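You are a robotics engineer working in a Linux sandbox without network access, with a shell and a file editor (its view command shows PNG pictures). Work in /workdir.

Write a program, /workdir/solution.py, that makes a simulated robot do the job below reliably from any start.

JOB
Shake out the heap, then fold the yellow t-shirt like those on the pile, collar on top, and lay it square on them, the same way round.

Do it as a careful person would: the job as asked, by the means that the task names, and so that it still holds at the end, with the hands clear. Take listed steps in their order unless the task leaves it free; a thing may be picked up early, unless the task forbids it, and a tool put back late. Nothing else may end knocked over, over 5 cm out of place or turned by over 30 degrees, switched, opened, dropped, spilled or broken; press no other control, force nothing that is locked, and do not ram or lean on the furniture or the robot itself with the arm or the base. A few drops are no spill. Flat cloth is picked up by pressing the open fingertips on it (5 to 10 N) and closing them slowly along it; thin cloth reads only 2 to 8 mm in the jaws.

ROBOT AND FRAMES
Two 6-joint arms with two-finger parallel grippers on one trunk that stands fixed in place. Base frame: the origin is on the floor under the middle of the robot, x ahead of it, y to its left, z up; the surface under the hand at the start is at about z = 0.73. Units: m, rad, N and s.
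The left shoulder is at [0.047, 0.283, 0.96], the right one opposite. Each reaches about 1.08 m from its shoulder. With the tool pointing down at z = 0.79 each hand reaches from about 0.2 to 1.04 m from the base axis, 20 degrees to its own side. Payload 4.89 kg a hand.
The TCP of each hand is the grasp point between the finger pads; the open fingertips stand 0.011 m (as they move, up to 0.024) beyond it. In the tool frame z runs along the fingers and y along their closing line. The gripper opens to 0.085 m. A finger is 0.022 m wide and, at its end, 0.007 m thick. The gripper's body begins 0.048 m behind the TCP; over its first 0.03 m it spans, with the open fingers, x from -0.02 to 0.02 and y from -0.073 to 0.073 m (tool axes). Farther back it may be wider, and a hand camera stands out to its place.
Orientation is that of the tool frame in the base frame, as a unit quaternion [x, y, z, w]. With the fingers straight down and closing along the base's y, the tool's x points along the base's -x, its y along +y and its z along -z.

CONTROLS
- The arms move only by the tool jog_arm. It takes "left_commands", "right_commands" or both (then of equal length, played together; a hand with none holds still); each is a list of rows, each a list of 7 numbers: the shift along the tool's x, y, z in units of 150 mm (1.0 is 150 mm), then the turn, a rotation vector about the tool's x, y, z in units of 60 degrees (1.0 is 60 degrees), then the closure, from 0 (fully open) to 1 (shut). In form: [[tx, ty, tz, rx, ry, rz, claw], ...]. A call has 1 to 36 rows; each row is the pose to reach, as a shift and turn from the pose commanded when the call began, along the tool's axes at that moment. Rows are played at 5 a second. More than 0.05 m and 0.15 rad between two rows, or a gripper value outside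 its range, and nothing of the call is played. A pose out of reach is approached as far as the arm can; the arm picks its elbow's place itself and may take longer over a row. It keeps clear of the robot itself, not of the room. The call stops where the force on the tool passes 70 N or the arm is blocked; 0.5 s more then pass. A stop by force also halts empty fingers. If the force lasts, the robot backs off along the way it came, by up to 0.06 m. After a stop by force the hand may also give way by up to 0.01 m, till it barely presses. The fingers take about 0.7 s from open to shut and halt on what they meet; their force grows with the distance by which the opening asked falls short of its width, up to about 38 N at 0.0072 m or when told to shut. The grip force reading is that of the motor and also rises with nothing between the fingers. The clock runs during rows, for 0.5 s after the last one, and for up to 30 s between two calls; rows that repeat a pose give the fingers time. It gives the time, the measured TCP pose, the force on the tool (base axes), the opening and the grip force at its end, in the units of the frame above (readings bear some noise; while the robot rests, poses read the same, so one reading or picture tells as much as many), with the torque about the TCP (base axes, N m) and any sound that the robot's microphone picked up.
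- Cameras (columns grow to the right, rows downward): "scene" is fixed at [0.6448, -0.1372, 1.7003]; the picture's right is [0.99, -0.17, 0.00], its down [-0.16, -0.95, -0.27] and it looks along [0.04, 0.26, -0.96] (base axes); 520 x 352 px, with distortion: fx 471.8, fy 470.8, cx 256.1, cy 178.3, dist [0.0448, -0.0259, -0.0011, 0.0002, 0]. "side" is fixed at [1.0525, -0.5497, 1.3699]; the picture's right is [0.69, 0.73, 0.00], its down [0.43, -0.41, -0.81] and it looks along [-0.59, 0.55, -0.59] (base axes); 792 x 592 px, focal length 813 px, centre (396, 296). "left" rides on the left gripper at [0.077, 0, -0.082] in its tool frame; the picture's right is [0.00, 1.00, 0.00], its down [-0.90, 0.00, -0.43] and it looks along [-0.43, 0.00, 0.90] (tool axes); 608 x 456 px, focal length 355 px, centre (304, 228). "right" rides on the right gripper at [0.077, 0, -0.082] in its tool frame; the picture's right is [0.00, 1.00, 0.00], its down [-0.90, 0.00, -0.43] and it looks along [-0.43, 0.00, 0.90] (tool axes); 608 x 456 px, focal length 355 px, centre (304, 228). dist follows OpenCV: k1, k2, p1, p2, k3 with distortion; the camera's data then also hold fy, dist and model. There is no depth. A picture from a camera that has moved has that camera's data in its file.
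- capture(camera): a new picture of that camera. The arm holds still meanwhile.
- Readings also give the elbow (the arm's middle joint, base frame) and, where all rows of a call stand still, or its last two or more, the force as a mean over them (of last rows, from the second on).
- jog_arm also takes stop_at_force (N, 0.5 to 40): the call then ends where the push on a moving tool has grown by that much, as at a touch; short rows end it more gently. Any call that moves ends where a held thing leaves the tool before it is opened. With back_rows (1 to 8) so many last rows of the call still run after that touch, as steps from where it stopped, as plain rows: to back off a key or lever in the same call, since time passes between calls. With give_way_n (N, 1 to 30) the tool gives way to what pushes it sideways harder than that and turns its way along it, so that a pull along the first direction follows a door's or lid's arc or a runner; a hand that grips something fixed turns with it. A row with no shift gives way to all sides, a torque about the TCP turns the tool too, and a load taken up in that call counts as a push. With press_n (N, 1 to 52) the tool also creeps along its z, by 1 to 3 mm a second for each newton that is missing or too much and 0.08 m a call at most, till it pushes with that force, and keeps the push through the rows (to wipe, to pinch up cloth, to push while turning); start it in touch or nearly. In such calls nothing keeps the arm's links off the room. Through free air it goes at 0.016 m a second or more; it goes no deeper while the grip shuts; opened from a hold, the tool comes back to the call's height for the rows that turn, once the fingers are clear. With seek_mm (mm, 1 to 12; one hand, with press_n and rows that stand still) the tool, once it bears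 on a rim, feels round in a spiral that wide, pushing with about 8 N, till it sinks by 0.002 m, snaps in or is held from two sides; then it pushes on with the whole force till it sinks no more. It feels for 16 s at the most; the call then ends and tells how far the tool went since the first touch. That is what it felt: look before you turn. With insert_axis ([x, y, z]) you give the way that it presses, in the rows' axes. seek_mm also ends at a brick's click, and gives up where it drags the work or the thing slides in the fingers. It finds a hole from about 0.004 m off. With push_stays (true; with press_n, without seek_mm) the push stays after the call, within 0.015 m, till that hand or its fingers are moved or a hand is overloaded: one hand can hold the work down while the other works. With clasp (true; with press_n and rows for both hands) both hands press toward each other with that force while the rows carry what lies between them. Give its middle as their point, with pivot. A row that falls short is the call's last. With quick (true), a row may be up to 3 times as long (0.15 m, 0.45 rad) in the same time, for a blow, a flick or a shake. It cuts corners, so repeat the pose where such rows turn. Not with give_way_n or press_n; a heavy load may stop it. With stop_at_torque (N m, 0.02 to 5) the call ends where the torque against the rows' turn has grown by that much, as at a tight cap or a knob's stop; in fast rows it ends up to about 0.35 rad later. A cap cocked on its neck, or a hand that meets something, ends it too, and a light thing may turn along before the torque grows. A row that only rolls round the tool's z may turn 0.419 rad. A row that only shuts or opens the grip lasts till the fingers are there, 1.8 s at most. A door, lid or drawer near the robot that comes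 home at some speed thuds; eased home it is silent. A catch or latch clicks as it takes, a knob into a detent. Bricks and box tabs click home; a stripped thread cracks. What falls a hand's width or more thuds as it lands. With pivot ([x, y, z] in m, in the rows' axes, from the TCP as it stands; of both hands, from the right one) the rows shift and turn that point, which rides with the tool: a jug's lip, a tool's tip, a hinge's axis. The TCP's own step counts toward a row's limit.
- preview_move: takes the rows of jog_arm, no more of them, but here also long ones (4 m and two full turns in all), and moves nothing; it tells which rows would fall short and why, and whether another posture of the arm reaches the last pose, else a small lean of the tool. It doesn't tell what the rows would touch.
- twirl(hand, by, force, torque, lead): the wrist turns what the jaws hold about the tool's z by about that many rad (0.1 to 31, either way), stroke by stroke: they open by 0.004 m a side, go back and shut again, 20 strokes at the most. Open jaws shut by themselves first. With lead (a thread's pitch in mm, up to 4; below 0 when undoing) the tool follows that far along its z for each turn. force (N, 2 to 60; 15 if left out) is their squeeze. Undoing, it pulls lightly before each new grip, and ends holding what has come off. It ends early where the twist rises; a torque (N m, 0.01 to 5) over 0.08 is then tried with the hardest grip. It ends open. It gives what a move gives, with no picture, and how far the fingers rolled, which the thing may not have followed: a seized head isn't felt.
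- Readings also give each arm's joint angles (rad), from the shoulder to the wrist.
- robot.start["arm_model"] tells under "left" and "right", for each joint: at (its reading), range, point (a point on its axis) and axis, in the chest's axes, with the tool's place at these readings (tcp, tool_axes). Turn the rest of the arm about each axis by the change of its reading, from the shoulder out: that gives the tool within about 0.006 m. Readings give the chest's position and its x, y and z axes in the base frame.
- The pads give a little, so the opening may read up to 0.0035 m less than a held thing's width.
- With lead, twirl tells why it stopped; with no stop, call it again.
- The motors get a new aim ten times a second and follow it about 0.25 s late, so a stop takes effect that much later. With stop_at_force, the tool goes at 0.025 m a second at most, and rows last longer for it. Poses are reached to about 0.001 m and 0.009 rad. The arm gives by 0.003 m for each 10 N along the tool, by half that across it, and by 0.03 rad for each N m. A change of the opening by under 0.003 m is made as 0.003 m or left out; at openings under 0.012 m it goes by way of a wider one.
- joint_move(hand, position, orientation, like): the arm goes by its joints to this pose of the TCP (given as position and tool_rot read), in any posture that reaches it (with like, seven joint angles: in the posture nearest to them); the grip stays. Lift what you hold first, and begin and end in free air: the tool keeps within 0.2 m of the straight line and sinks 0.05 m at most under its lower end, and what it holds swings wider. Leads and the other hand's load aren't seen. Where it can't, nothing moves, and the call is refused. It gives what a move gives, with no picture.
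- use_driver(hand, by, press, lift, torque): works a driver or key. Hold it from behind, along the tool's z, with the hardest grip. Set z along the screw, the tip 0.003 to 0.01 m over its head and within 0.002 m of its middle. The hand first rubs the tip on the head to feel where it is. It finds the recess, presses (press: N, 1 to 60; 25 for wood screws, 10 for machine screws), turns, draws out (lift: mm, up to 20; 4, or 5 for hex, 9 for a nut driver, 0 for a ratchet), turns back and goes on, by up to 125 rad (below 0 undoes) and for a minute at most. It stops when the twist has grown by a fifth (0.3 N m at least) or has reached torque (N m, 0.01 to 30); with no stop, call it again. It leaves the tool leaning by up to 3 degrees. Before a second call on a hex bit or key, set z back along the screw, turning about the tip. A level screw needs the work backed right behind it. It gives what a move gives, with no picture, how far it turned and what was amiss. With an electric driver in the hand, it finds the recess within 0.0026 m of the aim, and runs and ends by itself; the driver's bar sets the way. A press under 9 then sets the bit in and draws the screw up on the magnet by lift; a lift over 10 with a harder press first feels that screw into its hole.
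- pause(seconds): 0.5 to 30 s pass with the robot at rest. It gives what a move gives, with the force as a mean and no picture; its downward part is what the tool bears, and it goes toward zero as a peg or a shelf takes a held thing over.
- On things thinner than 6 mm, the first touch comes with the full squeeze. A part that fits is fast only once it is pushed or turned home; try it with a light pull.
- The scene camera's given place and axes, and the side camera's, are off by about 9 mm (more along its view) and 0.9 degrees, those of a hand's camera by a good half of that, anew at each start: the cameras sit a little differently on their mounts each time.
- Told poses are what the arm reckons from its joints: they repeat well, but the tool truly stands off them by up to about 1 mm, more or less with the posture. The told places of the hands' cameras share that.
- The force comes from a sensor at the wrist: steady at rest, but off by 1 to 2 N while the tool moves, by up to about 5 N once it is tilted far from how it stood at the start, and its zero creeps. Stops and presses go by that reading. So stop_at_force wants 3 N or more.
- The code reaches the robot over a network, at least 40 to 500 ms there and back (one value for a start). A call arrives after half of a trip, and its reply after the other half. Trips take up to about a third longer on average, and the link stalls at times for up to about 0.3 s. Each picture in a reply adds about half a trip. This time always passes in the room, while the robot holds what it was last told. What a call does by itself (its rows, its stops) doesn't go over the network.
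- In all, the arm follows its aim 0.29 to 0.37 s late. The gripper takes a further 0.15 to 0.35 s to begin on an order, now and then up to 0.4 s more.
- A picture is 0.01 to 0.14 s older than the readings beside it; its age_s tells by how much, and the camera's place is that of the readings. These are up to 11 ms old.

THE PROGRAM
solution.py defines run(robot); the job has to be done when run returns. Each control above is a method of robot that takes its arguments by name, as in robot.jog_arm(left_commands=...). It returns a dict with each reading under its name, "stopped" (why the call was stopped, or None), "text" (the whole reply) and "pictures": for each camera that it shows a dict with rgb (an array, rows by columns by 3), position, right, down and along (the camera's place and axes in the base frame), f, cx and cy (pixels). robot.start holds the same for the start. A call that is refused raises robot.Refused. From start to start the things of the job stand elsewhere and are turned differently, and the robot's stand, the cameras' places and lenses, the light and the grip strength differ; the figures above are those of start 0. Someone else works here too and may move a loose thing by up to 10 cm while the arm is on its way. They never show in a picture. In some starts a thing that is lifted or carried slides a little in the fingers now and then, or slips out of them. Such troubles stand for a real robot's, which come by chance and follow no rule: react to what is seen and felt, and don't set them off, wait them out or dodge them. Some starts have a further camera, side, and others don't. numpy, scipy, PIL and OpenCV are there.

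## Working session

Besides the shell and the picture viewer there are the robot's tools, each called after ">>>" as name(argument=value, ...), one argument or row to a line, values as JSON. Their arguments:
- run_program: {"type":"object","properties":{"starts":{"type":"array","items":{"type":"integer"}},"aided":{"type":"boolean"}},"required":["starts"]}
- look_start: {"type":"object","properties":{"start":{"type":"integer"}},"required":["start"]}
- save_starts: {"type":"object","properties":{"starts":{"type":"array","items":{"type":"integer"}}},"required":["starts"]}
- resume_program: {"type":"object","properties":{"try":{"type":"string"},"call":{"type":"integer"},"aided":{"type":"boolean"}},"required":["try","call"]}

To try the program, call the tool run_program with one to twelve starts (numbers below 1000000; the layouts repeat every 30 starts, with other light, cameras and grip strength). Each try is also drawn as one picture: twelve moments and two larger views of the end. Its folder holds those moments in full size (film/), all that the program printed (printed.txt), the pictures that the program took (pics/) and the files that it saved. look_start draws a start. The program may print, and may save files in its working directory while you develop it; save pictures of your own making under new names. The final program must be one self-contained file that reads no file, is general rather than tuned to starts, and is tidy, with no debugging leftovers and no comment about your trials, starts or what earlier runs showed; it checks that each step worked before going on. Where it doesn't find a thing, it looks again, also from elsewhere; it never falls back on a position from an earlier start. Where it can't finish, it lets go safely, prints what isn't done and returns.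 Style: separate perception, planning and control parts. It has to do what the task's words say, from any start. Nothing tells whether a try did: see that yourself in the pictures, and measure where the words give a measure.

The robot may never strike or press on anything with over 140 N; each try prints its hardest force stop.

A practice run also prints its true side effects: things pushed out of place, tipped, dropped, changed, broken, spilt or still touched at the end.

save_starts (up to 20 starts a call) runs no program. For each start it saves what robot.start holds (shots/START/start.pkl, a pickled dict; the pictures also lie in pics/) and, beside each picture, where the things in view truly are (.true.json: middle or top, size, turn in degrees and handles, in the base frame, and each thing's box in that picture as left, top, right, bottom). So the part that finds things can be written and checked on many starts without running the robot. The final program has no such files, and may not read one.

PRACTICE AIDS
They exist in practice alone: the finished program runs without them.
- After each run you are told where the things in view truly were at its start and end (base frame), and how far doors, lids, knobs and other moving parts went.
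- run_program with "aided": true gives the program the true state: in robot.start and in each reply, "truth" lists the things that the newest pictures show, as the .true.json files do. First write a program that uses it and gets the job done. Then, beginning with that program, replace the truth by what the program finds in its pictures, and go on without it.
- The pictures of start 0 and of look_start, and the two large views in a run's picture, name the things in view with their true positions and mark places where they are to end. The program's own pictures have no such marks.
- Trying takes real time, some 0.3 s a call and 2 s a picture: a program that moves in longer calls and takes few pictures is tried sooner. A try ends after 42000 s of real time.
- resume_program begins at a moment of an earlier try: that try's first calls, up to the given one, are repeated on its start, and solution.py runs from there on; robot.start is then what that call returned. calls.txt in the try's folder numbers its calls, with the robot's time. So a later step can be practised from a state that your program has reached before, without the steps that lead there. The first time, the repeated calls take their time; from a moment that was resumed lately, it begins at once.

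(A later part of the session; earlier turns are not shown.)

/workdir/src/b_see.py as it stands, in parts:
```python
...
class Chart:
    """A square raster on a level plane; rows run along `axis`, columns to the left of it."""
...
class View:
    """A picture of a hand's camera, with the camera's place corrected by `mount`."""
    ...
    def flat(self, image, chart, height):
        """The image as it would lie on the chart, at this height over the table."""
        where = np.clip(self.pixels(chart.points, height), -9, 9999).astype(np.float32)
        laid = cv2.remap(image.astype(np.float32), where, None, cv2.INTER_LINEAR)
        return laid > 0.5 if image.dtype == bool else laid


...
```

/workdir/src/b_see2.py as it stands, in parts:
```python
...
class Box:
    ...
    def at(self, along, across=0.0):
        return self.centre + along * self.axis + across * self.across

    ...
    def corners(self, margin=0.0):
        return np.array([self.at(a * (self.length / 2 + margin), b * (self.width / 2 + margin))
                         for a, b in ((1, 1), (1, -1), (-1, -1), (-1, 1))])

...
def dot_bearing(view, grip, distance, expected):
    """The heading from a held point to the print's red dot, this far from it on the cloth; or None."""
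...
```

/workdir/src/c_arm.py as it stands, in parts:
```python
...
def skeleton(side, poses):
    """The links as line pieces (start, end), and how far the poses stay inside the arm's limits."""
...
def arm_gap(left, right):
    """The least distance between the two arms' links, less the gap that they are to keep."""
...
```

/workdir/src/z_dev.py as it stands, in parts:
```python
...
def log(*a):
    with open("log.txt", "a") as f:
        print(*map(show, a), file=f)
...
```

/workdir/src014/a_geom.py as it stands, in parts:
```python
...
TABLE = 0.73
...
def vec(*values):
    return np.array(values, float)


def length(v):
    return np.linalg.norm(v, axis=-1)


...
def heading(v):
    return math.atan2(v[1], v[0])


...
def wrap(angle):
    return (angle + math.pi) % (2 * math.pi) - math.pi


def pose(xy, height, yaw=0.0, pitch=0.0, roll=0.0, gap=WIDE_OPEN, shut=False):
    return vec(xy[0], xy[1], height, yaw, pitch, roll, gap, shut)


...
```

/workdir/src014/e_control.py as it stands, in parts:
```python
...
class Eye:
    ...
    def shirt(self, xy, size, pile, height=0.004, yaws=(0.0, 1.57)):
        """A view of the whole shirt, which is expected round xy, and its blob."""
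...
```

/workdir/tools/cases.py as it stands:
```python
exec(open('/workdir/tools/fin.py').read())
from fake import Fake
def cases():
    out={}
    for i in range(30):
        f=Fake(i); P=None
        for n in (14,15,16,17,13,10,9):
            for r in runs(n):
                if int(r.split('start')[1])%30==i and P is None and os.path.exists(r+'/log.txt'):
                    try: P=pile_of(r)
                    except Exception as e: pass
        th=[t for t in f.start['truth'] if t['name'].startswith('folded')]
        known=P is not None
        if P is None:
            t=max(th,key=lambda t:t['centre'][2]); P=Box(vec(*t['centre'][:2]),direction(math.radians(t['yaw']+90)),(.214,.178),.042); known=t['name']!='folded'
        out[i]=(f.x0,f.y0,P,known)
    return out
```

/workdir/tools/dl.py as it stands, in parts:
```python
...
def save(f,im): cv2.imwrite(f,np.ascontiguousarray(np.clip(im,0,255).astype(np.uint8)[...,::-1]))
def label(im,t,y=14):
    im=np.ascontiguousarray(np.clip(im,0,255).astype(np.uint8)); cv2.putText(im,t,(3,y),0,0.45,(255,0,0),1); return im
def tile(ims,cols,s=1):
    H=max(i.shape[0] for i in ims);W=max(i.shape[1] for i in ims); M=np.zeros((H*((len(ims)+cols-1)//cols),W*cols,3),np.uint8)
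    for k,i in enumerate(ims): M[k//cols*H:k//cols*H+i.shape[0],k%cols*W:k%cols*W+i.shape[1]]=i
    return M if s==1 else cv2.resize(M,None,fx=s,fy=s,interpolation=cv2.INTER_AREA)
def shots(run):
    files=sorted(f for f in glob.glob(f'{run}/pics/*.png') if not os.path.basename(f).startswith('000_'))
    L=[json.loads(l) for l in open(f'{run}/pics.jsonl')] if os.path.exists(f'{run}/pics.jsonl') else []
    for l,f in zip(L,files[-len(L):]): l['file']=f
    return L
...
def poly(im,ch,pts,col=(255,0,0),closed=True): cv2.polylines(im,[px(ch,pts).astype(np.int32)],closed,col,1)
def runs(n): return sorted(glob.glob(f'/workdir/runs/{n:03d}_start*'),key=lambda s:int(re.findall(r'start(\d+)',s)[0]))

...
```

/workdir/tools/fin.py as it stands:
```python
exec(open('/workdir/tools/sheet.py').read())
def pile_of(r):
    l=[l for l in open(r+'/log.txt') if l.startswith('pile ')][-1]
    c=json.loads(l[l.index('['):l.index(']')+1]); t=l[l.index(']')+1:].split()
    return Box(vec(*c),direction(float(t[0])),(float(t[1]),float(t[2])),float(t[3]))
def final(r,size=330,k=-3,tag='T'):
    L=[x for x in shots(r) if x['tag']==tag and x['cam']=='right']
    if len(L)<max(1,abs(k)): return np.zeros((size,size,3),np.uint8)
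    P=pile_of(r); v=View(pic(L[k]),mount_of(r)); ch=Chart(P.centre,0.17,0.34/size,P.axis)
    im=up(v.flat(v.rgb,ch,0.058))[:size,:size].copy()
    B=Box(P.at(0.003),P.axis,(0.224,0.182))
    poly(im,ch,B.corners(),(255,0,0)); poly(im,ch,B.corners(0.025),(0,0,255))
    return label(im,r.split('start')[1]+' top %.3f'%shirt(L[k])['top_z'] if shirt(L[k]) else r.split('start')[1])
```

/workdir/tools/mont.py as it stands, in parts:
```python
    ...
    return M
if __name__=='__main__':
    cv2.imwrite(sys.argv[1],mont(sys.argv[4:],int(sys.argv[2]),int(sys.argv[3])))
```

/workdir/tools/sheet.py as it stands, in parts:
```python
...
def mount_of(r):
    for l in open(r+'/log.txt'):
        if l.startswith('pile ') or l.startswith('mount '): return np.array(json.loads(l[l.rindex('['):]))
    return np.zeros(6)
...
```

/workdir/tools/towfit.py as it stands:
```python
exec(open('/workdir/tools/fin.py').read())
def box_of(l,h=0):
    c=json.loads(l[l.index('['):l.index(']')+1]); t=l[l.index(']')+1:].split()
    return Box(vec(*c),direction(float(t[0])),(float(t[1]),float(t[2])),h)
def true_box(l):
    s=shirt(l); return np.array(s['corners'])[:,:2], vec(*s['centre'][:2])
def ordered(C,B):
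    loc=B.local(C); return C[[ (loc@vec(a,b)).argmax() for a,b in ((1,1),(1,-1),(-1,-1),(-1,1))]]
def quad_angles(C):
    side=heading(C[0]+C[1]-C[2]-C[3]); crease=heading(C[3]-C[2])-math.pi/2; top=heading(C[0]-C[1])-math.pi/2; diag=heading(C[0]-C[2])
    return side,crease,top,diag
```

```bash
cd /workdir && cat src/b_see.py src/b_see2.py
```

```text
# ---------------------------------------------------------------- perception: pictures

class Chart:
    """A square raster on a level plane; rows run along `axis`, columns to the left of it."""

    def __init__(self, centre, half, cell=0.002, axis=(1.0, 0.0)):
        self.centre, self.cell = np.asarray(centre[:2], float), cell
        self.axes = np.array([axis, left_of(axis)], float)
        self.middle = round(half / cell)
        self.points = self.place(np.moveaxis(np.indices((2 * self.middle + 1,) * 2), 0, -1))

    def place(self, cells):
        return self.centre + (cells - self.middle) * self.cell @ self.axes

    def cell_of(self, xy):
        return (xy - self.centre) @ self.axes.T / self.cell + self.middle


class View:
    """A picture of a hand's camera, with the camera's place corrected by `mount`."""

    def __init__(self, picture, mount=np.zeros(6)):
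        self.picture = picture
        self.rgb = cv2.GaussianBlur(picture["rgb"].astype(np.float32), (0, 0), 0.7)
        self.focal, self.middle = picture["f"], vec(picture["cx"], picture["cy"])
        self.remount(mount)
        red, green, blue = np.moveaxis(self.rgb, -1, 0)
        yellowness = (np.minimum(red, green) - blue) / (red + green + blue + 12)
        self.yellow = (yellowness > 0.16) & (green > 0.66 * red)
        paleness = (np.maximum(green, blue) + 4) / (red + 1)
        self.red = paleness < 0.85 * np.median(np.append(paleness[self.yellow], 0.85))

    def remount(self, mount):
        told = np.array([self.picture[name] for name in ("right", "down", "along")], float)
        self.position = self.picture["position"] + mount[:3] @ told
        self.axes = Rotation.from_rotvec(mount[3:]).as_matrix().T @ told

    def project(self, points):
        seen = (points - self.position) @ self.axes.T
        return self.middle + self.focal * seen[..., :2] / np.maximum(seen[..., 2:], 1e-3)

    def pixels(self, xy, height):
        return self.project(np.concatenate([xy, np.full(xy.shape[:-1] + (1,), TABLE + height)], -1))

    def fingers(self):
        """Where the hand's own fingers may hide the table."""
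        (tcp, rot), half = self.picture["tool"], self.picture["opening"] / 2
        further = (WIDE_OPEN / 2 - half) * 0.4
        mask = np.zeros(self.yellow.shape, np.uint8)
        for side in (-1, 1):
            for box in (((-0.011, 0.011), (half, half + 0.008), (-0.03, 0.011 + further)),
                        ((-0.02, 0.02), (half - 0.007, half + 0.033), (-0.07, further - 0.022))):
                corners = tcp + (np.array(list(itertools.product(*box))) * vec(1, side, 1)) @ rot.T
                cv2.fillConvexPoly(mask, cv2.convexHull(self.project(corners).astype(np.int32)), 1)
        return grow(mask, 10) & ~self.yellow

    def ray(self, pixel):
        return unit((pixel - self.middle) / self.focal @ self.axes[:2] + self.axes[2])

    def flat(self, image, chart, height):
        """The image as it would lie on the chart, at this height over the table."""
        where = np.clip(self.pixels(chart.points, height), -9, 9999).astype(np.float32)
        laid = cv2.remap(image.astype(np.float32), where, None, cv2.INTER_LINEAR)
        return laid > 0.5 if image.dtype == bool else laid


def disc(radius):
    return cv2.getStructuringElement(cv2.MORPH_ELLIPSE, (2 * radius + 1,) * 2)


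def grow(mask, radius):
    return cv2.dilate(mask.astype(np.uint8), disc(radius)) > 0


def shrink(mask, radius):
    return cv2.erode(mask.astype(np.uint8), disc(radius)) > 0


def parts(mask, least=1):
    """The connected parts of a mask, the largest first."""
    labels, _ = ndimage.label(mask)
    sizes = np.bincount(labels.ravel())[1:]
    return (labels == i + 1 for i in np.argsort(-sizes) if sizes[i] >= least)


def largest_parts(mask, count=1):
    return sum(itertools.islice(parts(mask), count), np.zeros(mask.shape, int)) > 0


def outline(mask, chart):
    contours, _ = cv2.findContours(mask.astype(np.uint8), cv2.RETR_EXTERNAL, cv2.CHAIN_APPROX_NONE)
    return chart.place(max(contours, key=len)[:, 0, ::-1].astype(float))


class Blob:
    """A patch of yellow cloth, laid out on a chart."""

    def __init__(self, mask, chart, whole=True):
        self.mask, self.chart, self.whole = mask, chart, whole
        self.points = chart.points[mask]
        self.centre = self.points.mean(0)
        self.area = len(self.points) * chart.cell ** 2
        self.rim = outline(mask, chart)
        _, (first, second), angle = cv2.minAreaRect((self.rim * 1000).astype(np.float32))
        self.axis = direction(math.radians(angle + (90 if second > first else 0)))
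        self.length, self.width = max(first, second) / 1000, min(first, second) / 1000
        self.fill = self.area / max(self.length * self.width, 1e-6)


def yellow_blobs(views, chart, height):
    """The patches of cloth on which all views agree, the largest first."""
    cloth, unseen = np.ones((2,) + chart.points.shape[:2], bool)
    for view in views:
        seen = view.flat(~view.fingers(), chart, height)
        cloth &= view.flat(view.yellow, chart, height) | ~seen
        unseen &= ~seen
    cloth = ndimage.binary_fill_holes(grow(shrink(cloth & ~unseen, 1), 1))
    return [Blob(part, chart, not (grow(part, 2) & unseen).any()) for part in parts(cloth, 0.004 / chart.cell ** 2)]


def blob_near(views, xy, height, half=0.4, cell=0.002):
    """The patch of cloth nearest to xy, or None."""
    blobs = yellow_blobs(views, Chart(xy, half, cell), height)
    return min(blobs, key=lambda blob: length(blob.centre - xy), default=None)


def outline_shift(view, blob, xy):
    """How far the outline round xy now lies from where the blob has it."""
    chart = Chart(xy, 0.09)
    seen = shrink(view.flat(~view.fingers(), chart, 0.005), 3)
    cloth = view.flat(view.yellow, chart, 0.005)
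    if not cloth.any():
        return math.inf
    from_edge = ndimage.distance_transform_edt(cloth) + ndimage.distance_transform_edt(~cloth)
    cells = tuple(chart.cell_of(blob.rim[length(blob.rim - xy) < 0.06]).round().astype(int).T)
    shifts = from_edge[cells][seen[cells]] * chart.cell
    return float(np.percentile(shifts, 70)) if len(shifts) > 10 else 0.0

# ---------------------------------------------------------------- perception: the pile and the table

class Box:
    """A rectangle on the table: middle, direction of its length, length, width and height."""

    def __init__(self, centre, axis, size, height=0.0):
        self.centre, self.axis, self.height = centre, axis, height
        self.length, self.width = size
        self.across = left_of(axis)

    def at(self, along, across=0.0):
        return self.centre + along * self.axis + across * self.across

    def local(self, points):
        return (points - self.centre) @ np.array([self.axis, self.across]).T

    def corners(self, margin=0.0):
        return np.array([self.at(a * (self.length / 2 + margin), b * (self.width / 2 + margin))
                         for a, b in ((1, 1), (1, -1), (-1, -1), (-1, 1))])

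    def distance(self, points):
        """How far the points lie outside; below zero inside."""
        return (abs(self.local(points)) - vec(self.length, self.width) / 2).max(-1)

    def placed(self, spot, xy, angle):
        """The box turned to this heading, with its own point `spot` at xy."""
        axis = direction(angle)
        return Box(xy - spot[0] * axis - spot[1] * left_of(axis), axis, (self.length, self.width), self.height)


def tint(rgb):
    """Red against green and blue, whatever the light's strength."""
    return np.ascontiguousarray(rgb[..., 0] / (rgb.sum(-1) + 10), np.float32)


def track_pattern(views, xy, height):
    """Finds the pattern that the first view shows round xy in each view; gives pixels and scores."""
    small, large = Chart(xy, 0.05, 0.001), Chart(xy, 0.085, 0.001)
    pattern = tint(views[0].flat(views[0].rgb, small, height))
    pixels, scores = [], []
    for view in views:
        match = cv2.matchTemplate(tint(view.flat(view.rgb, large, height)), pattern, cv2.TM_CCOEFF_NORMED)
        peak = match > match.max() - 0.03
        cell = vec(*ndimage.center_of_mass((match - match.max() + 0.03) * peak))
        pixels.append(view.pixels(large.place(cell + small.middle), height))
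        scores.append(match.max())
    return np.array(pixels), np.array(scores)


def calibrate(views, xy, height):
    """From views of the pile's top: the camera's error on its mount, the top's height, the misfit."""
    mount, spread = np.zeros(6), vec(0.005, 0.005, 0.005, 0.008, 0.008, 0.008)

    def misfit(guess):
        for view in views:
            view.remount(guess[:6])
        seen = np.array([view.project(guess[6:]) for view in views])
        return np.concatenate([(seen - pixels)[scores > 0.6].ravel() / 0.4, guess[:6] / spread])

    for _ in range(3):
        pixels, scores = track_pattern(views, xy, height)
        fit = least_squares(misfit, vec(*mount, *xy, TABLE + height), x_scale=0.01)
        worst = 0.4 * abs(misfit(fit.x)[:-6]).max() if (scores > 0.6).sum() >= 4 else math.inf
        mount, xy, height = fit.x[:6], fit.x[6:8], float(np.clip(fit.x[8] - TABLE, 0, 0.2))
    return mount, height, worst


def straight_sides(rim, axis):
    """The rectangle through the middle stretches of an outline's sides, its length along about `axis`."""
    turn = math.radians(cv2.minAreaRect((rim * 1000).astype(np.float32))[2]) - heading(axis)
    box = Box(rim.mean(0), direction(heading(axis) + wrap(4 * turn) / 4), (0, 0))
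    for _ in range(3):
        local = box.local(rim)
        low, high = local.min(0), local.max(0)
        local -= (low + high) / 2
        tilts, edges = [], np.zeros((2, 2))
        for normal, (end, sign) in itertools.product((0, 1), enumerate((-1, 1))):
            middle = abs(local[:, 1 - normal]) < 0.36 * (high - low)[1 - normal]
            side = local[middle & (sign * local[:, normal] > 0)]
            side = side[abs(side[:, normal] - np.median(side[:, normal])) < 0.15 * (high - low).min()]
            edges[normal, end] = sign * np.percentile(sign * side[:, normal], 60 if normal else 80)
            tilts.append(np.polyfit(side[:, 1 - normal], side[:, normal], 1)[0] * (1 if normal else -1))
        turn = math.atan(np.dot(tilts, (0.15, 0.15, 0.35, 0.35)))
        centre = box.at(*((low + high) / 2 + edges.mean(1)))
        box = Box(centre, direction(heading(box.axis) + turn), edges[:, 1] - edges[:, 0])
    return box


def seam_strength(view, centre, axis, height):
    """How much stitching shows on the yellow cloth in a collar-sized field."""
    chart = Chart(centre, 0.05, 0.001, axis)
    shade = np.log(view.flat(view.rgb, chart, height)[..., 1] + 5)
    cloth = shrink(view.flat(view.yellow, chart, height), 6) & (abs(np.arange(101) - 50) < 18)[:, None]
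    grooves = cv2.GaussianBlur(shade, (0, 0), 5) - cv2.GaussianBlur(shade, (0, 0), 1.2)
    return float(np.percentile(grooves[cloth], 95)) if cloth.sum() > 300 else 0.0


def collar_first(box, view):
    """The box turned so that its axis points to the end where the collar shows."""
    ends = [seam_strength(view, box.at(sign * (box.length / 2 - 0.02)), box.axis, box.height) for sign in (1, -1)]
    return Box(box.centre, box.axis * (1 if ends[0] >= ends[1] else -1), (box.length, box.width), box.height)


def pile_top(views, xy, height):
    """The top of the pile, with its axis toward the collar; None if it is not in full view."""
    blob = blob_near(views, xy, height - 0.008, 0.25, 0.001)
    if blob is None or not blob.whole or blob.fill < 0.84:
        return None
    box = straight_sides(blob.rim, blob.axis)
    box.height = height
    return collar_first(box, views[0])


def table_top(views, beside):
    """The outline of the surface that has the colour found round the box `beside`."""
    chart = Chart((0.7, -0.3), 0.9, 0.005)
    gap = beside.distance(chart.points)
    top = np.zeros(gap.shape, bool)
    for view in views:
        rgb, seen = view.flat(view.rgb, chart, 0), view.flat(~view.fingers(), chart, 0)
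        hue = rgb / (rgb.sum(-1, keepdims=True) + 1)
        known = seen & (shrink(top, 4) | ((gap > 0.06) & (gap < 0.1))) & ~view.flat(view.yellow, chart, 0)
        if known.sum() > 50:
            top |= seen & (length(hue - np.median(hue[known], 0)) < 0.017)
    top = grow(largest_parts(shrink(top, 3)), 3)
    return cv2.convexHull(outline(top, chart).astype(np.float32))[:, 0]


# ---------------------------------------------------------------- perception: the shirt

def farthest_ends(blob):
    """The two corners of a heap that lie farthest apart, each with the way into the cloth from it."""
    hull = cv2.convexHull(blob.rim.astype(np.float32))[:, 0].astype(float)
    apart = length(hull[:, None] - hull)
    tips = hull[list(np.unravel_index(apart.argmax(), apart.shape))]
    return [(tip, unit(blob.points[length(blob.points - tip) < 0.04].mean(0) - tip)) for tip in tips]


def find_hem(blob, outward):
    """The ends of the straight edge that faces about this way, its left one first; or None."""
    best = None
    for angle in np.radians(np.arange(-40, 41, 1.0)):
        normal = direction(heading(outward) + angle)
        depth = blob.rim @ normal
        edge = blob.rim[depth > depth.max() - 0.012]
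        if best is None or len(edge) > len(best[0]):
            best = (edge, normal)
    edge, normal = best
    slope = np.polyfit(edge @ left_of(normal), edge @ normal, 1)[0]
    hem = Box(edge.mean(0), direction(heading(normal) - math.atan(slope)), (0, 0))
    rim = hem.local(blob.rim)
    near = rim[rim[:, 0] > -0.035]
    ends = []
    for sign in (1, -1):
        across = np.percentile(sign * near[:, 1], 97) * sign
        ends.append(hem.at(np.percentile(near[abs(near[:, 1] - across) < 0.035, 0], 90), across))
    return np.array(ends) if 0.26 < length(ends[0] - ends[1]) < 0.38 else None


def extent(box, blob, along, sign, band=0.012):
    """How far the cloth reaches to one side of the box's axis, at this place along it."""
    points = box.local(blob.rim)
    across = sign * points[abs(points[:, 0] - along) < band, 1]
    return float(np.median(across[across > across.max() - 0.03])) if len(across) else 0.0


def spread_shirt(blob, hem):
    """The body of a shirt that lies open, as a box whose axis runs from the hem to the collar."""
    foot, width = hem.mean(0), length(hem[0] - hem[1])
    box = Box(foot, left_of(unit(hem[0] - hem[1])), (0, 0))
    top = np.percentile(box.local(blob.rim)[:, 0], 96)
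    stations = np.array([0.04, 0.1, 0.16, top - 0.04, top - 0.025])
    middles = [(extent(box, blob, u, 1, 0.004) - extent(box, blob, u, -1, 0.004)) / 2 for u in stations]
    slope, offset = np.polyfit(stations, middles, 1)
    return Box(box.at(top / 2, offset + slope * top / 2), direction(heading(box.axis) + math.atan(slope)), (top, width))


def lies_open(shirt, blob):
    """Whether the shirt shows its full length and both sleeves."""
    across = shirt.local(blob.rim)[:, 1]
    sleeves = min(across.max(), -across.min()) - shirt.width / 2
    return shirt.length > 1.17 * shirt.width and sleeves > 0.015 and blob.area > 0.96 * shirt.length * shirt.width


def follow(box, before, after, sign):
    """The box moved as that side of the outline, which is to have kept its shape, has moved."""
    old, new = box.local(before.rim), box.local(after.rim)
    local = old[sign * old[:, 1] > 0.03][::4]
    ends = [(rim[:, 0].min() + rim[:, 0].max()) / 2 for rim in (old, new)]
    sides = [sign * (sign * rim[abs(rim[:, 0] - end + 0.1) < 0.02, 1]).max(initial=-1) for rim, end in zip((old, new), ends)]
    box = box.placed((0, 0), box.at(ends[1] - ends[0], sides[1] - sides[0]), heading(box.axis))
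    for _ in range(20):
        gaps = length((box.centre + local @ np.array([box.axis, box.across]))[:, None] - after.rim)
        good = gaps.min(1) <= np.percentile(gaps.min(1), 85)
        a, b = local[good], after.rim[gaps.argmin(1)[good]]
        (c, s), (t, d) = (a - a.mean(0)).T @ (b - b.mean(0))
        box = box.placed(a.mean(0), b.mean(0), math.atan2(s - t, c + d))
    return box


def shoulder(strip, blob, sign, inset):
    """The point of the strip's end, in its frame, that lies this far in from the shoulder's corner."""
    rim = strip.local(blob.rim) * vec(1, sign)
    corner = rim[(rim @ direction(1.0)).argmax()]
    across = rim[abs(rim[:, 0] - corner[0] + 0.022) < 0.004, 1].max() - inset
    return vec(rim[abs(rim[:, 1] - across) < 0.004, 0].max(), sign * across)


def chest_print(view, xy, axis, height):
    """The print nearest to xy as a box with about this axis, and the place of its red dot; or None."""
    chart = Chart(xy, 0.24, 0.001)
    cloth, red = (view.flat(mask, chart, height) for mask in (view.yellow, view.red))
    ink = shrink(grow(ndimage.binary_fill_holes(cloth) & ~cloth, 4), 4)
    prints = [(straight_sides(outline(part, chart), axis), chart.points[part & red].mean(0))
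              for part in parts(ink, 1500) if (part & red).sum() > 15]
    return min(prints, key=lambda found: length(found[1] - xy), default=None)


def dot_bearing(view, grip, distance, expected):
    """The heading from a held point to the print's red dot, this far from it on the cloth; or None."""
    bearings = []
    for dot in parts(view.red, 40):
        ray, offset = view.ray(vec(*ndimage.center_of_mass(dot))[::-1]), grip - view.position
        depth = ray @ offset + math.sqrt(max(0.0, (ray @ offset) ** 2 - offset @ offset + distance ** 2))
        if 0.007 < max(dot.any(0).sum(), dot.any(1).sum()) * depth / view.focal < 0.024:
            bearings.append(wrap(heading(depth * ray - offset) - expected))
    nearest = min(bearings, key=abs, default=math.pi)
    return expected + nearest if abs(nearest) < 0.55 else None


def off_square(packet, pile):
    """How far the packet's worst corner lies from where it would be if it lay square on the pile."""
    square = packet.placed((0, 0), pile.centre, heading(pile.axis))
    return abs(pile.local(packet.corners()) - pile.local(square.corners())).max()
```

```bash
cd /workdir && grep -n "HELD_IN\|self.spot =\|grip = pinch\|return \[\*pinch" src014/d_plan.py; python3 - <<'E'
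exec(open('/workdir/tools/towfit.py').read())
l=[x for x in shots('/workdir/runs/015_start14') if x['tag']=='T'][2]
print(json.dumps(shirt(l))[:900])
E
grep -A3 "^rows" runs/015_start14/log.txt | cut -c1-200 | head -8
```

```text
174:        self.spot = vec(0.013 - packet.length / 2, sign * (packet.width / 2 - 0.013))
223:        return [*pinch(self.grip, -left_of(direction(self.trail)), 0.06, floor + 0.002), *way[1:]]
{"name": "yellow t-shirt", "centre": [0.608, -0.384, 0.761], "corners": [[0.491, -0.335, 0.746], [0.538, -0.475, 0.808], [0.724, -0.468, 0.735], [0.694, -0.265, 0.74]], "top_z": 0.829, "own_corners": [[0.661, -0.329, 0.741], [0.666, -0.399, 0.745], [0.621, -0.445, 0.77], [0.658, -0.388, 0.755]], "lies_open": 0.26, "neck": [0.722, -0.372, 0.732]}
rows [[0.682, -0.078, 0.016, -1.296, -0.525, 0.006], [0.686, -0.088, 0.03, -1.293, -0.6, 0.012], [0.694, -0.115, 0.03, -1.289, -0.6, 0.011], [0.7, -0.141, 0.03, -1.298, -0.6, 0.008], [0.706, -0.168, 0
#58 PIC 22 T {"lies_open": 0.26, "top_z": 0.827}
bearing None
#59 t=165.6 T 3 rows 72s r[0.543, -0.464, 0.063, -2.103, -0.603, 0.001] f[1.0, 0.0, 0.0] o0.0039
rows [[0.586, -0.429, 0.062, -1.977, -0.6, 0.0], [0.565, -0.447, 0.063, -2.048, -0.6, 0.0], [0.543, -0.464, 0.063, -2.104, -0.6, 0.0]]
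#60 PIC 23 T {"lies_open": 0.26, "top_z": 0.829}
bearing -0.183
tow -1.0 [0.2, -0.51, -0.26, 0.01, 0.21, 0.29, 0.3] 0.0057 -0.0221
```

```bash
cd /workdir && cat > tmp/f.py <<'E'
exec(open('/workdir/tools/towfit.py').read())
def rows_of(r):
    out=[]
    for l in open(r+'/log.txt'):
        if l.startswith('laid'): break
        if l.startswith('rows '): out.append(np.array(json.loads(l[5:])))
    return out
def simulate(path,trail,tongue):
    for a,b in zip(path[:-1],path[1:]):
        d=length(b-a)
        if d<1e-6: continue
        back=heading(a-b); trail=back+2*math.atan(math.tan(wrap(trail-back)/2)*math.exp(-d/tongue))
    return trail
if __name__=='__main__':
  for n in map(int,sys.argv[1:]):
    for r in runs(n):
        lines=open(r+'/log.txt').read().split('\n'); P=pile_of(r); m=mount_of(r)
        pl=[l for l in lines if l.startswith('packet ')]
        if not pl: continue
        K=box_of(pl[0]); dot_=vec(*json.loads(pl[0][pl[0].rindex('['):pl[0].rindex(']')+1]))
        var=eval(lines[0][8:]); ax=var.get('AXIAL')
        R=rows_of(r); L=shots(r); T=[x for x in L if x['tag']=='T'][1:len(R)]+[[x for x in L if x['tag']=='L'][0]]
        c0=true_box([x for x in L if x['tag']=='K'][0])[1]; n0=vec(*shirt([x for x in L if x['tag']=='K'][0])['neck'][:2])
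        ins=0.0265 if ax else 0.013 if n==14 else 0.017
        spot=vec(ins-K.length/2,ins-K.width/2); g0=K.at(*spot); to_dot=dot_-spot
        path=[g0]; out=[]
        for rows,l in zip(R,T):
            held=rows[:-3] if l['tag']=='L' else rows
            if l['tag']=='L':
                k=rows[:,2].argmin(); held=rows[:k+1]
            path+=list(held[:,:2]); g=path[-1]; s=shirt(l); c=vec(*s['centre'][:2])
            true=wrap(heading(c-g)-heading(c0-g0)); neck=wrap(heading(vec(*s['neck'][:2])-g)-heading(n0-g0))
            mod=wrap(simulate(np.array(path),heading(c0-g0),0.175)-heading(c0-g0))
            d='   '
            if l['tag']=='T':
                v=View(pic(l),m); b=dot_bearing(v,vec(*g,held[-1,2]+TABLE),length(to_dot),heading(K.axis)+heading(to_dot)+true)
                if b is not None: d='%3.0f'%math.degrees(wrap(b-heading(K.axis)-heading(to_dot)-true))
            out.append('m%3.0f n%3.0f d%s r%3.0f'%(math.degrees(wrap(true-mod)),math.degrees(wrap(neck-true)),d,1000*(length(c-g)-length(c0-g0))))
        print(n,r.split('start')[1].rjust(2),'A' if ax else 'L','turn %4.0f'%math.degrees(true),'err %3.0f'%math.degrees(wrap(true+heading(K.axis)-heading(P.axis))),' | '.join(out))
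E
python3 tmp/f.py 14 15
cat > tmp/q.py <<'E'
exec(open('/workdir/tools/towfit.py').read())
ims=[]
for r in runs(int(sys.argv[1])):
    L=[x for x in shots(r) if x['tag']=='K']
    pl=[l for l in open(r+'/log.txt') if l.startswith('packet ')]
    if not L: continue
    K=box_of(pl[0]); v=View(pic(L[0]),mount_of(r)); size=330; ch=Chart(K.centre,0.17,0.34/size,K.axis)
    im=up(v.flat(v.rgb,ch,0.012))[:size,:size].copy(); poly(im,ch,K.corners())
    if shirt(L[0]): 
        for c in shirt(L[0])['own_corners']: dot(im,ch,c,(0,0,0))
        dot(im,ch,shirt(L[0])['centre'],(0,0,255))
    ims.append(label(im,r.split('start')[1]))
save('/workdir/tmp/c.png',tile(ims,4))
E
python3 tmp/q.py 15
```

```text
Traceback (most recent call last):
  File "/workdir/tmp/f.py", line 39, in <module>
    print(n,r.split('start')[1].rjust(2),'A' if ax else 'L','turn %4.0f'%math.degrees(true),'err %3.0f'%math.degrees(wrap(true+heading(K.axis)-heading(P.axis))),' | '.join(out))
                                                                                      ^^^^
NameError: name 'true' is not defined. Did you mean: 'True'?
```

View /workdir/tmp/c.png

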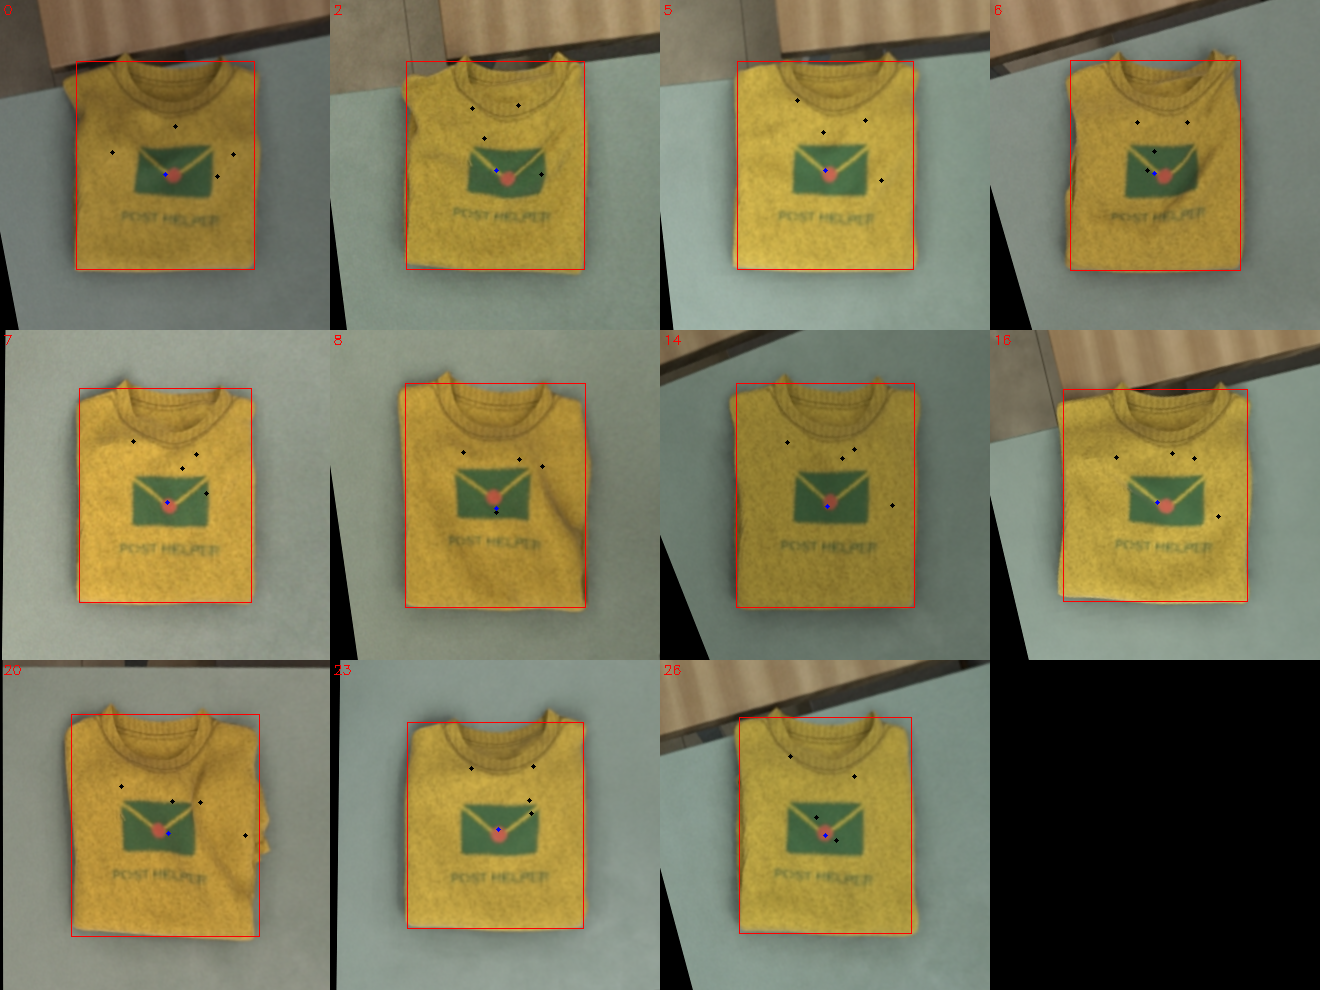

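```bash
cd /workdir && python3 tmp/f.py 15; grep -h "^tow" runs/015_start{0,6,20,2}/log.txt | cut -c1-150
```

```text
15  0 L turn  -67 err  -0 m -3 n -6 d    r-24 | m -3 n -3 d  3 r-16 | m  1 n -1 d  5 r -5 | m  4 n -1 d  3 r  2 | m  3 n  2 d    r  9
15  2 L turn  -19 err  84 m  1 n-14 d-12 r-42 | m 37 n-86 d    r-80 | m-12 n-24 d-12 r-48 | m 11 n-47 d    r-71 | m 74 n-115 d    r-100
15  5 A turn  -59 err   7 m-13 n -2 d -7 r-17 | m-15 n -3 d    r-11 | m -6 n -3 d -3 r -1 | m  0 n -3 d -2 r  4 | m  5 n -2 d    r  9
15  6 A turn  -75 err  24 m118 n 85 d    r 34 | m 68 n-91 d    r-58 | m 26 n-35 d    r-64 | m 11 n-12 d-21 r-61 | m 25 n-23 d    r-52
15  7 L turn -110 err  -4 m -4 n -2 d  0 r-25 | m-12 n -2 d  1 r-17 | m-18 n -2 d -0 r -5 | m-17 n -1 d    r  2 | m-10 n -0 d    r 10
15  8 L turn -100 err   4 m 97 n-131 d    r-54 | m 55 n-79 d    r-66 | m  6 n-16 d    r-48 | m  6 n-12 d    r-64 | m  8 n-18 d    r-94
15 14 L turn  -56 err  -1 m -7 n -1 d    r-15 | m -8 n -1 d  1 r-11 | m -6 n -1 d  1 r -2 | m -2 n  0 d  1 r  1 | m -0 n -0 d    r  3
15 16 L turn  -64 err  -2 m -5 n -4 d    r-19 | m -4 n -3 d    r-15 | m -3 n -2 d    r -6 | m -1 n -2 d    r  2 | m -0 n -1 d    r  5
15 20 A turn  -92 err  10 m -3 n -2 d -5 r-18 | m -2 n -1 d -3 r-12 | m  2 n -1 d -1 r -4 | m  7 n -1 d -3 r -1 | m  9 n -1 d    r  4
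15 23 L turn  -94 err  -0 m -6 n -4 d -2 r-19 | m-15 n -3 d -0 r-14 | m-19 n -1 d  0 r -4 | m-13 n -1 d  0 r  1 | m -6 n -2 d    r  3
15 26 L turn  -96 err  -9 m111 n159 d    r-39 | m 55 n-91 d    r-75 | m -1 n-14 d    r-54 | m -3 n -9 d    r-66 | m -5 n -1 d    r-45
tow -1 [0.94, 0.38, 0.23, 0.02, -0.22, -0.44, -0.62, -0.74, -0.75, -0.65, -0.42, -0.15, 0.03] 0.0035 0.0034
tow -1.0 [0.18, -0.33, -0.2, -0.05, 0.06, 0.12, 0.13] 0.0044 -0.0104
tow -1.0 [0.12, 0.16, 0.02, -0.1, -0.16] 0.0037 0.0164
tow -1.0 [0.06, -0.05, -0.17, -0.25] 0.0076 0.0439
tow 1 [0.01, -0.2, -0.2, -0.19] 0.0218 0.1223
tow -1 [0.01, -0.15, -0.15, -0.15] 0.0156 0.1237
tow -1 [1.25, 0.7, 0.43, 0.06, -0.3, -0.58, -0.75, -0.79, -0.8, -0.8, -0.8, -0.42, -0.0] 0.0034 0.0021
tow -1.0 [0.27, -0.64, -0.49, -0.29, -0.09, 0.05, 0.13, 0.16, 0.16] 0.0042 -0.0104
tow -1.0 [0.18, -0.17, -0.05, 0.07, 0.15, 0.18, 0.18] 0.0049 -0.0162
tow -1.0 [0.12, 0.29, 0.1, -0.06, -0.15] 0.0037 0.0183
tow -1.0 [0.06, 0.02, -0.19, -0.33] 0.0123 0.0721
tow 1 [0.01, -0.16, -0.16, -0.15] 0.0236 0.1072
tow -1 [0.01, -0.06, -0.06, -0.07] 0.0178 0.1098
tow -1 [0.98, 0.8, 0.8, 0.1, -0.78, -0.8, -0.8, -0.8, -0.8, -0.8, -0.8, -0.8, -0.36] 0.0046 0.0136
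tow -1.0 [0.27, -0.77, -0.73, -0.66, -0.55, -0.41, -0.27, -0.15, -0.08] 0.0041 0.0143
tow -1.0 [0.18, -0.55, -0.47, -0.36, -0.24, -0.15] 0.0041 0.0147
tow -1.0 [0.11, -0.19, -0.35, -0.42] 0.0059 0.0382
tow -1.0 [0.06, -0.3, -0.43, -0.53] 0.0143 0.0842
tow 1 [0.01, -0.61, -0.6, -0.58] 0.0396 0.1873
tow -1 [0.01, -0.21, -0.21, -0.21] 0.041 0.1974
tow -1 [1.07, 0.8, 0.7, 0.12, -0.51, -0.75, -0.61, -0.73, -0.8, -0.8, -0.8, -0.8, -0.48] 0.005 0.024
tow -1.0 [0.27, -0.7, -0.74, -0.74, -0.66, -0.51, -0.34, -0.2] 0.0045 0.0243
tow -1.0 [0.18, -0.8, -0.65, -0.29, 0.02, 0.16] 0.0045 -0.01
tow -1.0 [0.15, -0.8, -0.23, 0.54, 0.8] 0.0129 -0.0704
tow -1.0 [0.05, 0.68, 0.64, 0.58] 0.0092 -0.0555
tow 1 [0.01, 0.2, 0.2, 0.2] 0.0161 -0.1417
tow -1 [0.01, 0.22, 0.22, 0.21] 0.0222 -0.1413
```

```bash
cd /workdir && cat > tmp/g2.py <<'E'
exec(open('/workdir/tools/towfit.py').read())
np.set_printoptions(precision=3,suppress=True,linewidth=160)
l=skeleton('left',pose((0.44,-0.442),0.086,-0.266,1.138,0,0.035)); 
for rp in (pose((0.549,-0.338),0.354,0,-0.15),pose((0.556,-0.381),0.289,-0.056,-0.188,0,0.035)):
    r=skeleton('right',rp); print(arm_gap(l,r))
print(np.hstack(l[:2]),l[2]); print(np.hstack(r[:2]))
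E
python3 tmp/g2.py; grep -h "out of reach" runs/01[345]*/log.txt | cut -c1-330 | head -20; grep "^table" runs/015_start18/log.txt; grep -c . runs/015_start0/log.txt; grep -E "^(#[0-9]+ PIC|shirt|strip|shift)" runs/015_start0/log.txt | cut -c1-110 | sed -n 7,48p; cat tmp/t.py; ls tools
```

```text
0.0016399390077128304
-0.007894101718781778
[[-0.07   0.373  0.96   0.07  -0.012  1.072]
 [ 0.05  -0.02   1.072  0.2    0.035  1.072]
 [ 0.2    0.035  1.072  0.306 -0.277  0.859]
 [ 0.325 -0.27   0.859  0.187 -0.32   0.859]
 [ 0.182 -0.308  0.843  0.208 -0.379  0.937]
 [ 0.186 -0.373  0.948  0.346 -0.416  0.871]
 [ 0.34  -0.472  0.867  0.369 -0.366  0.867]
 [ 0.376 -0.425  0.857  0.431 -0.439  0.831]
 [ 0.316 -0.408  0.841  0.304 -0.405  0.803]] 0.046780335220807046
[[ 0.085 -0.284  0.96   0.133 -0.293  1.382]
 [ 0.137 -0.271  1.382  0.108 -0.429  1.382]
 [ 0.108 -0.429  1.382  0.486 -0.491  1.3  ]
 [ 0.482 -0.511  1.3    0.509 -0.366  1.3  ]
 [ 0.489 -0.363  1.303  0.605 -0.384  1.281]
 [ 0.61  -0.384  1.306  0.576 -0.382  1.127]
 [ 0.571 -0.437  1.117  0.577 -0.327  1.117]
 [ 0.57  -0.382  1.093  0.558 -0.381  1.032]
 [ 0.54  -0.38   1.149  0.5   -0.378  1.152]]
#54 t=163.8 T 29 rows 23s l[0.501, 0.316, 0.28, -0.597, 0.097, -0.002] f[0.0, -0.0, -0.0] o0.0508 r[0.638, -0.966, 0.217, -1.196, -0.367, 0.006] f[0.0, 0.0, -0.0] o0.0488 right hand out of reach, approached as far as the arm can: row 8 (row 8: joint 3 at its end (1 is at the shoulder); short by 0.005 m and 0.07 rad)
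#55 t=165.6 T 22 rows 7s l[0.501, 0.314, 0.28, -0.597, 0.097, -0.002] f[0.0, -1.0, 0.0] o0.0508 r[0.639, -0.959, 0.227, -1.012, -0.345, 0.004] f[0.0, 0.0, -0.0] o0.0848 right hand out of reach, approached as far as the arm can: row 2 (row 2: joint 3 at its end (1 is at the shoulder); short by 0.005 m and 0.07 rad)
#46 t=121.7 X 20 rows 13s l[0.437, -0.423, 0.09, -0.288, 0.561, -0.0] f[-0.0, 1.0, 1.0] o0.0360 r[0.564, -0.506, 0.096, -0.241, -0.289, -0.001] f[0.0, 1.0, -1.0] o0.0372 left hand out of reach, approached as far as the arm can: row 19 (row 19: the arm would meet the other arm; short by 0.023 m and 0.017 rad) right hand out of re
#47 t=123.3 X 2 rows 5s l[0.437, -0.432, 0.088, -0.289, 0.561, -0.002] f[0.0, 1.0, 2.0] o0.0360 r[0.564, -0.509, 0.092, -0.241, -0.289, -0.001] f[0.0, 0.0, -1.0] o0.0340 left hand out of reach, approached as far as the arm can: row 1 (row 1: the arm would meet the other arm; short by 0.023 m and 0.017 rad) right hand out of reac
#48 t=124.0 X 2 rows 3s l[0.437, -0.432, 0.088, -0.289, 0.561, -0.002] f[1.0, 1.0, 2.0] o0.0360 r[0.564, -0.509, 0.092, -0.241, -0.289, -0.001] f[-0.0, 0.0, -1.0] o0.0340 left hand out of reach, approached as far as the arm can: row 1 (row 1: the arm would meet the other arm; short by 0.025 m and 0.017 rad) right hand out of rea
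#44 t=121.5 X 30 rows 16s l[0.44, -0.442, 0.086, -0.266, 1.138, 0.001] f[-1.0, 0.0, 3.0] o0.0352 r[0.549, -0.338, 0.354, -0.002, -0.15, -0.0] f[0.0, -0.0, -1.0] o0.0848 left hand out of reach, approached as far as the arm can: row 20 (row 20: the arm would meet the robot's body; short by 0.043 m and 0.052 rad)
#45 t=123.2 X 8 rows 4s l[0.44, -0.442, 0.086, -0.266, 1.138, 0.001] f[-1.0, 1.0, 3.0] o0.0352 r[0.553, -0.361, 0.319, -0.028, -0.166, -0.002] f[-0.0, 0.0, -0.0] o0.0348 left hand out of reach, approached as far as the arm can: row 1 (row 1: the arm would meet the robot's body; short by 0.005 m and 0.0 rad)
#46 t=124.1 X 8 rows 3s l[0.44, -0.442, 0.086, -0.266, 1.138, 0.001] f[-1.0, 0.0, 3.0] o0.0352 r[0.556, -0.381, 0.289, -0.056, -0.188, 0.001] f[0.0, 0.0, 0.0] o0.0348 left hand out of reach, approached as far as the arm can: row 1 (row 1: the arm would meet the robot's body; short by 0.005 m and 0.0 rad)
table 0.295 -0.07 [0.42, -0.34] [0.605, -0.13] 1.309 0.0
118
#14 PIC 7 heap {"lies_open": 0.2, "top_z": 0.841}
#16 PIC 8 heap {"lies_open": 0.2, "top_z": 0.841}
#18 PIC 9 S1 {"lies_open": 0.2, "top_z": 0.841}
shift 0.0028
#24 PIC 10 S1 {"lies_open": 0.63, "top_z": 0.771}
#26 PIC 11 S2 {"lies_open": 0.63, "top_z": 0.771}
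shift 0.0035
#31 PIC 12 S2 {"lies_open": 0.86, "top_z": 0.767}
#33 PIC 13 S2 {"lies_open": 0.86, "top_z": 0.767}
shift 0.0028
#38 PIC 14 S2 {"lies_open": 0.84, "top_z": 0.767}
#40 PIC 15 S2 {"lies_open": 0.84, "top_z": 0.767}
shift 0.004
#45 PIC 16 S2 {"lies_open": 0.85, "top_z": 0.764}
shirt [0.6807, -0.2015] -1.7935 0.3753 0.3178 0.0000 0.1258 2 [0.158, 0.159, 0.189, 0.208, 0.141]
#47 PIC 17 F1 {"lies_open": 0.85, "top_z": 0.764}
shift 0.004
#51 PIC 18 F1 {"lies_open": 0.68, "top_z": 0.778}
shirt [0.6129, -0.1716] -1.7281 0.3753 0.3178 0.0000 0.1001 0 [0.081, 0.094, 0.094, 0.098, 0.099]
shirt [0.6129, -0.1716] -1.7281 0.3753 0.3178 0.0000 0.1001 2 [0.148, 0.157, 0.16, 0.218, 0.16]
#53 PIC 19 F2 {"lies_open": 0.68, "top_z": 0.778}
shift 0.004
#57 PIC 20 F2 {"lies_open": 0.47, "top_z": 0.779}
shirt [0.6213, -0.1699] -1.7389 0.3753 0.3178 0.0000 0.068 0 [0.081, 0.083, 0.086, 0.087, 0.085]
strip [0.617, -0.167] -1.7453 0.3842 0.1812 0.0000 0.9218
#59 PIC 21 X {"lies_open": 0.47, "top_z": 0.779}
shift 0.004
#63 PIC 22 X {"lies_open": 0.27, "top_z": 0.773}
#65 PIC 23 P {"lies_open": 0.27, "top_z": 0.773}
#67 PIC 24 K {"lies_open": 0.27, "top_z": 0.773}
#69 PIC 25 T {"lies_open": 0.27, "top_z": 0.773}
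shift 0.004
#72 PIC 26 T {"lies_open": 0.23, "top_z": 0.85}
#74 PIC 27 T {"lies_open": 0.23, "top_z": 0.854}
#76 PIC 28 T {"lies_open": 0.22, "top_z": 0.855}
#78 PIC 29 T {"lies_open": 0.24, "top_z": 0.85}
#81 PIC 30 L {"lies_open": 0.26, "top_z": 0.825}
#83 PIC 31 E {"lies_open": 0.26, "top_z": 0.825}
#85 PIC 32 E {"lies_open": 0.26, "top_z": 0.825}
import sys,os; sys.path.insert(0,'/workdir/tools'); from fake import *
exec(open('/workdir/tools/cases.py').read()); C=cases()
os.chdir('/workdir/tmp'); exec(open('/workdir/solution.py').read()); exec(open('/workdir/tools/synth.py').read())
ims=[]; _pp=plan_postures; PR=[]
def plan_hands(*a,_old=plan_hands,**k):
    p=_old(*a,**k); PR.append('%s:%.0f'%(DEV['tag'],1000*(leeway(p) if len(p)==2 else skeleton('right',p['right'])[2].min()))); return p
for i in [int(a) for a in sys.argv[1:]] or VARS:
    open('log.txt','w'); PR.clear()
    f=World(i,C[i][2],tongue=float(os.environ.get('TG',0.175)),blind=bool(os.environ.get('BLIND')))
    t0=time.time(); run(f); print(i,round(f.st['clock']),'%.0fs'%(time.time()-t0),'a%.0f p%.2f'%(math.degrees(DEV['layout'].angle),DEV['layout'].pull),*PR[:6],f.path and 'far %.2f left %.2f'%(np.array(f.path)[:,0].max()-f.x0,f.y0-np.array(f.path)[:,1].max()),[l for l in open('log.txt') if l.startswith('tow')][0][7:-1].replace(' ',''),f.K and '%.0fdeg %s'%(math.degrees(wrap(heading(f.K.axis)-heading(f.P.axis))),f.P.local(f.K.centre).round(3)))
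    if f.K:
        ch=Chart((0.7,-0.45),0.6,0.0035); im=np.full((343,343,3),255,np.uint8)
        poly(im,ch,f.P.corners()); poly(im,ch,f.K.corners(),(0,150,0)); poly(im,ch,np.array(f.path),(0,0,255),False); ims.append(label(im,str(i)))
save('/workdir/tmp/a.png',tile(ims,4))
build.sh
cases.py
dl.py
ed.py
fake.py
fin.py
lib.py
mont.py
sheet.py
synth.py
towfit.py
```

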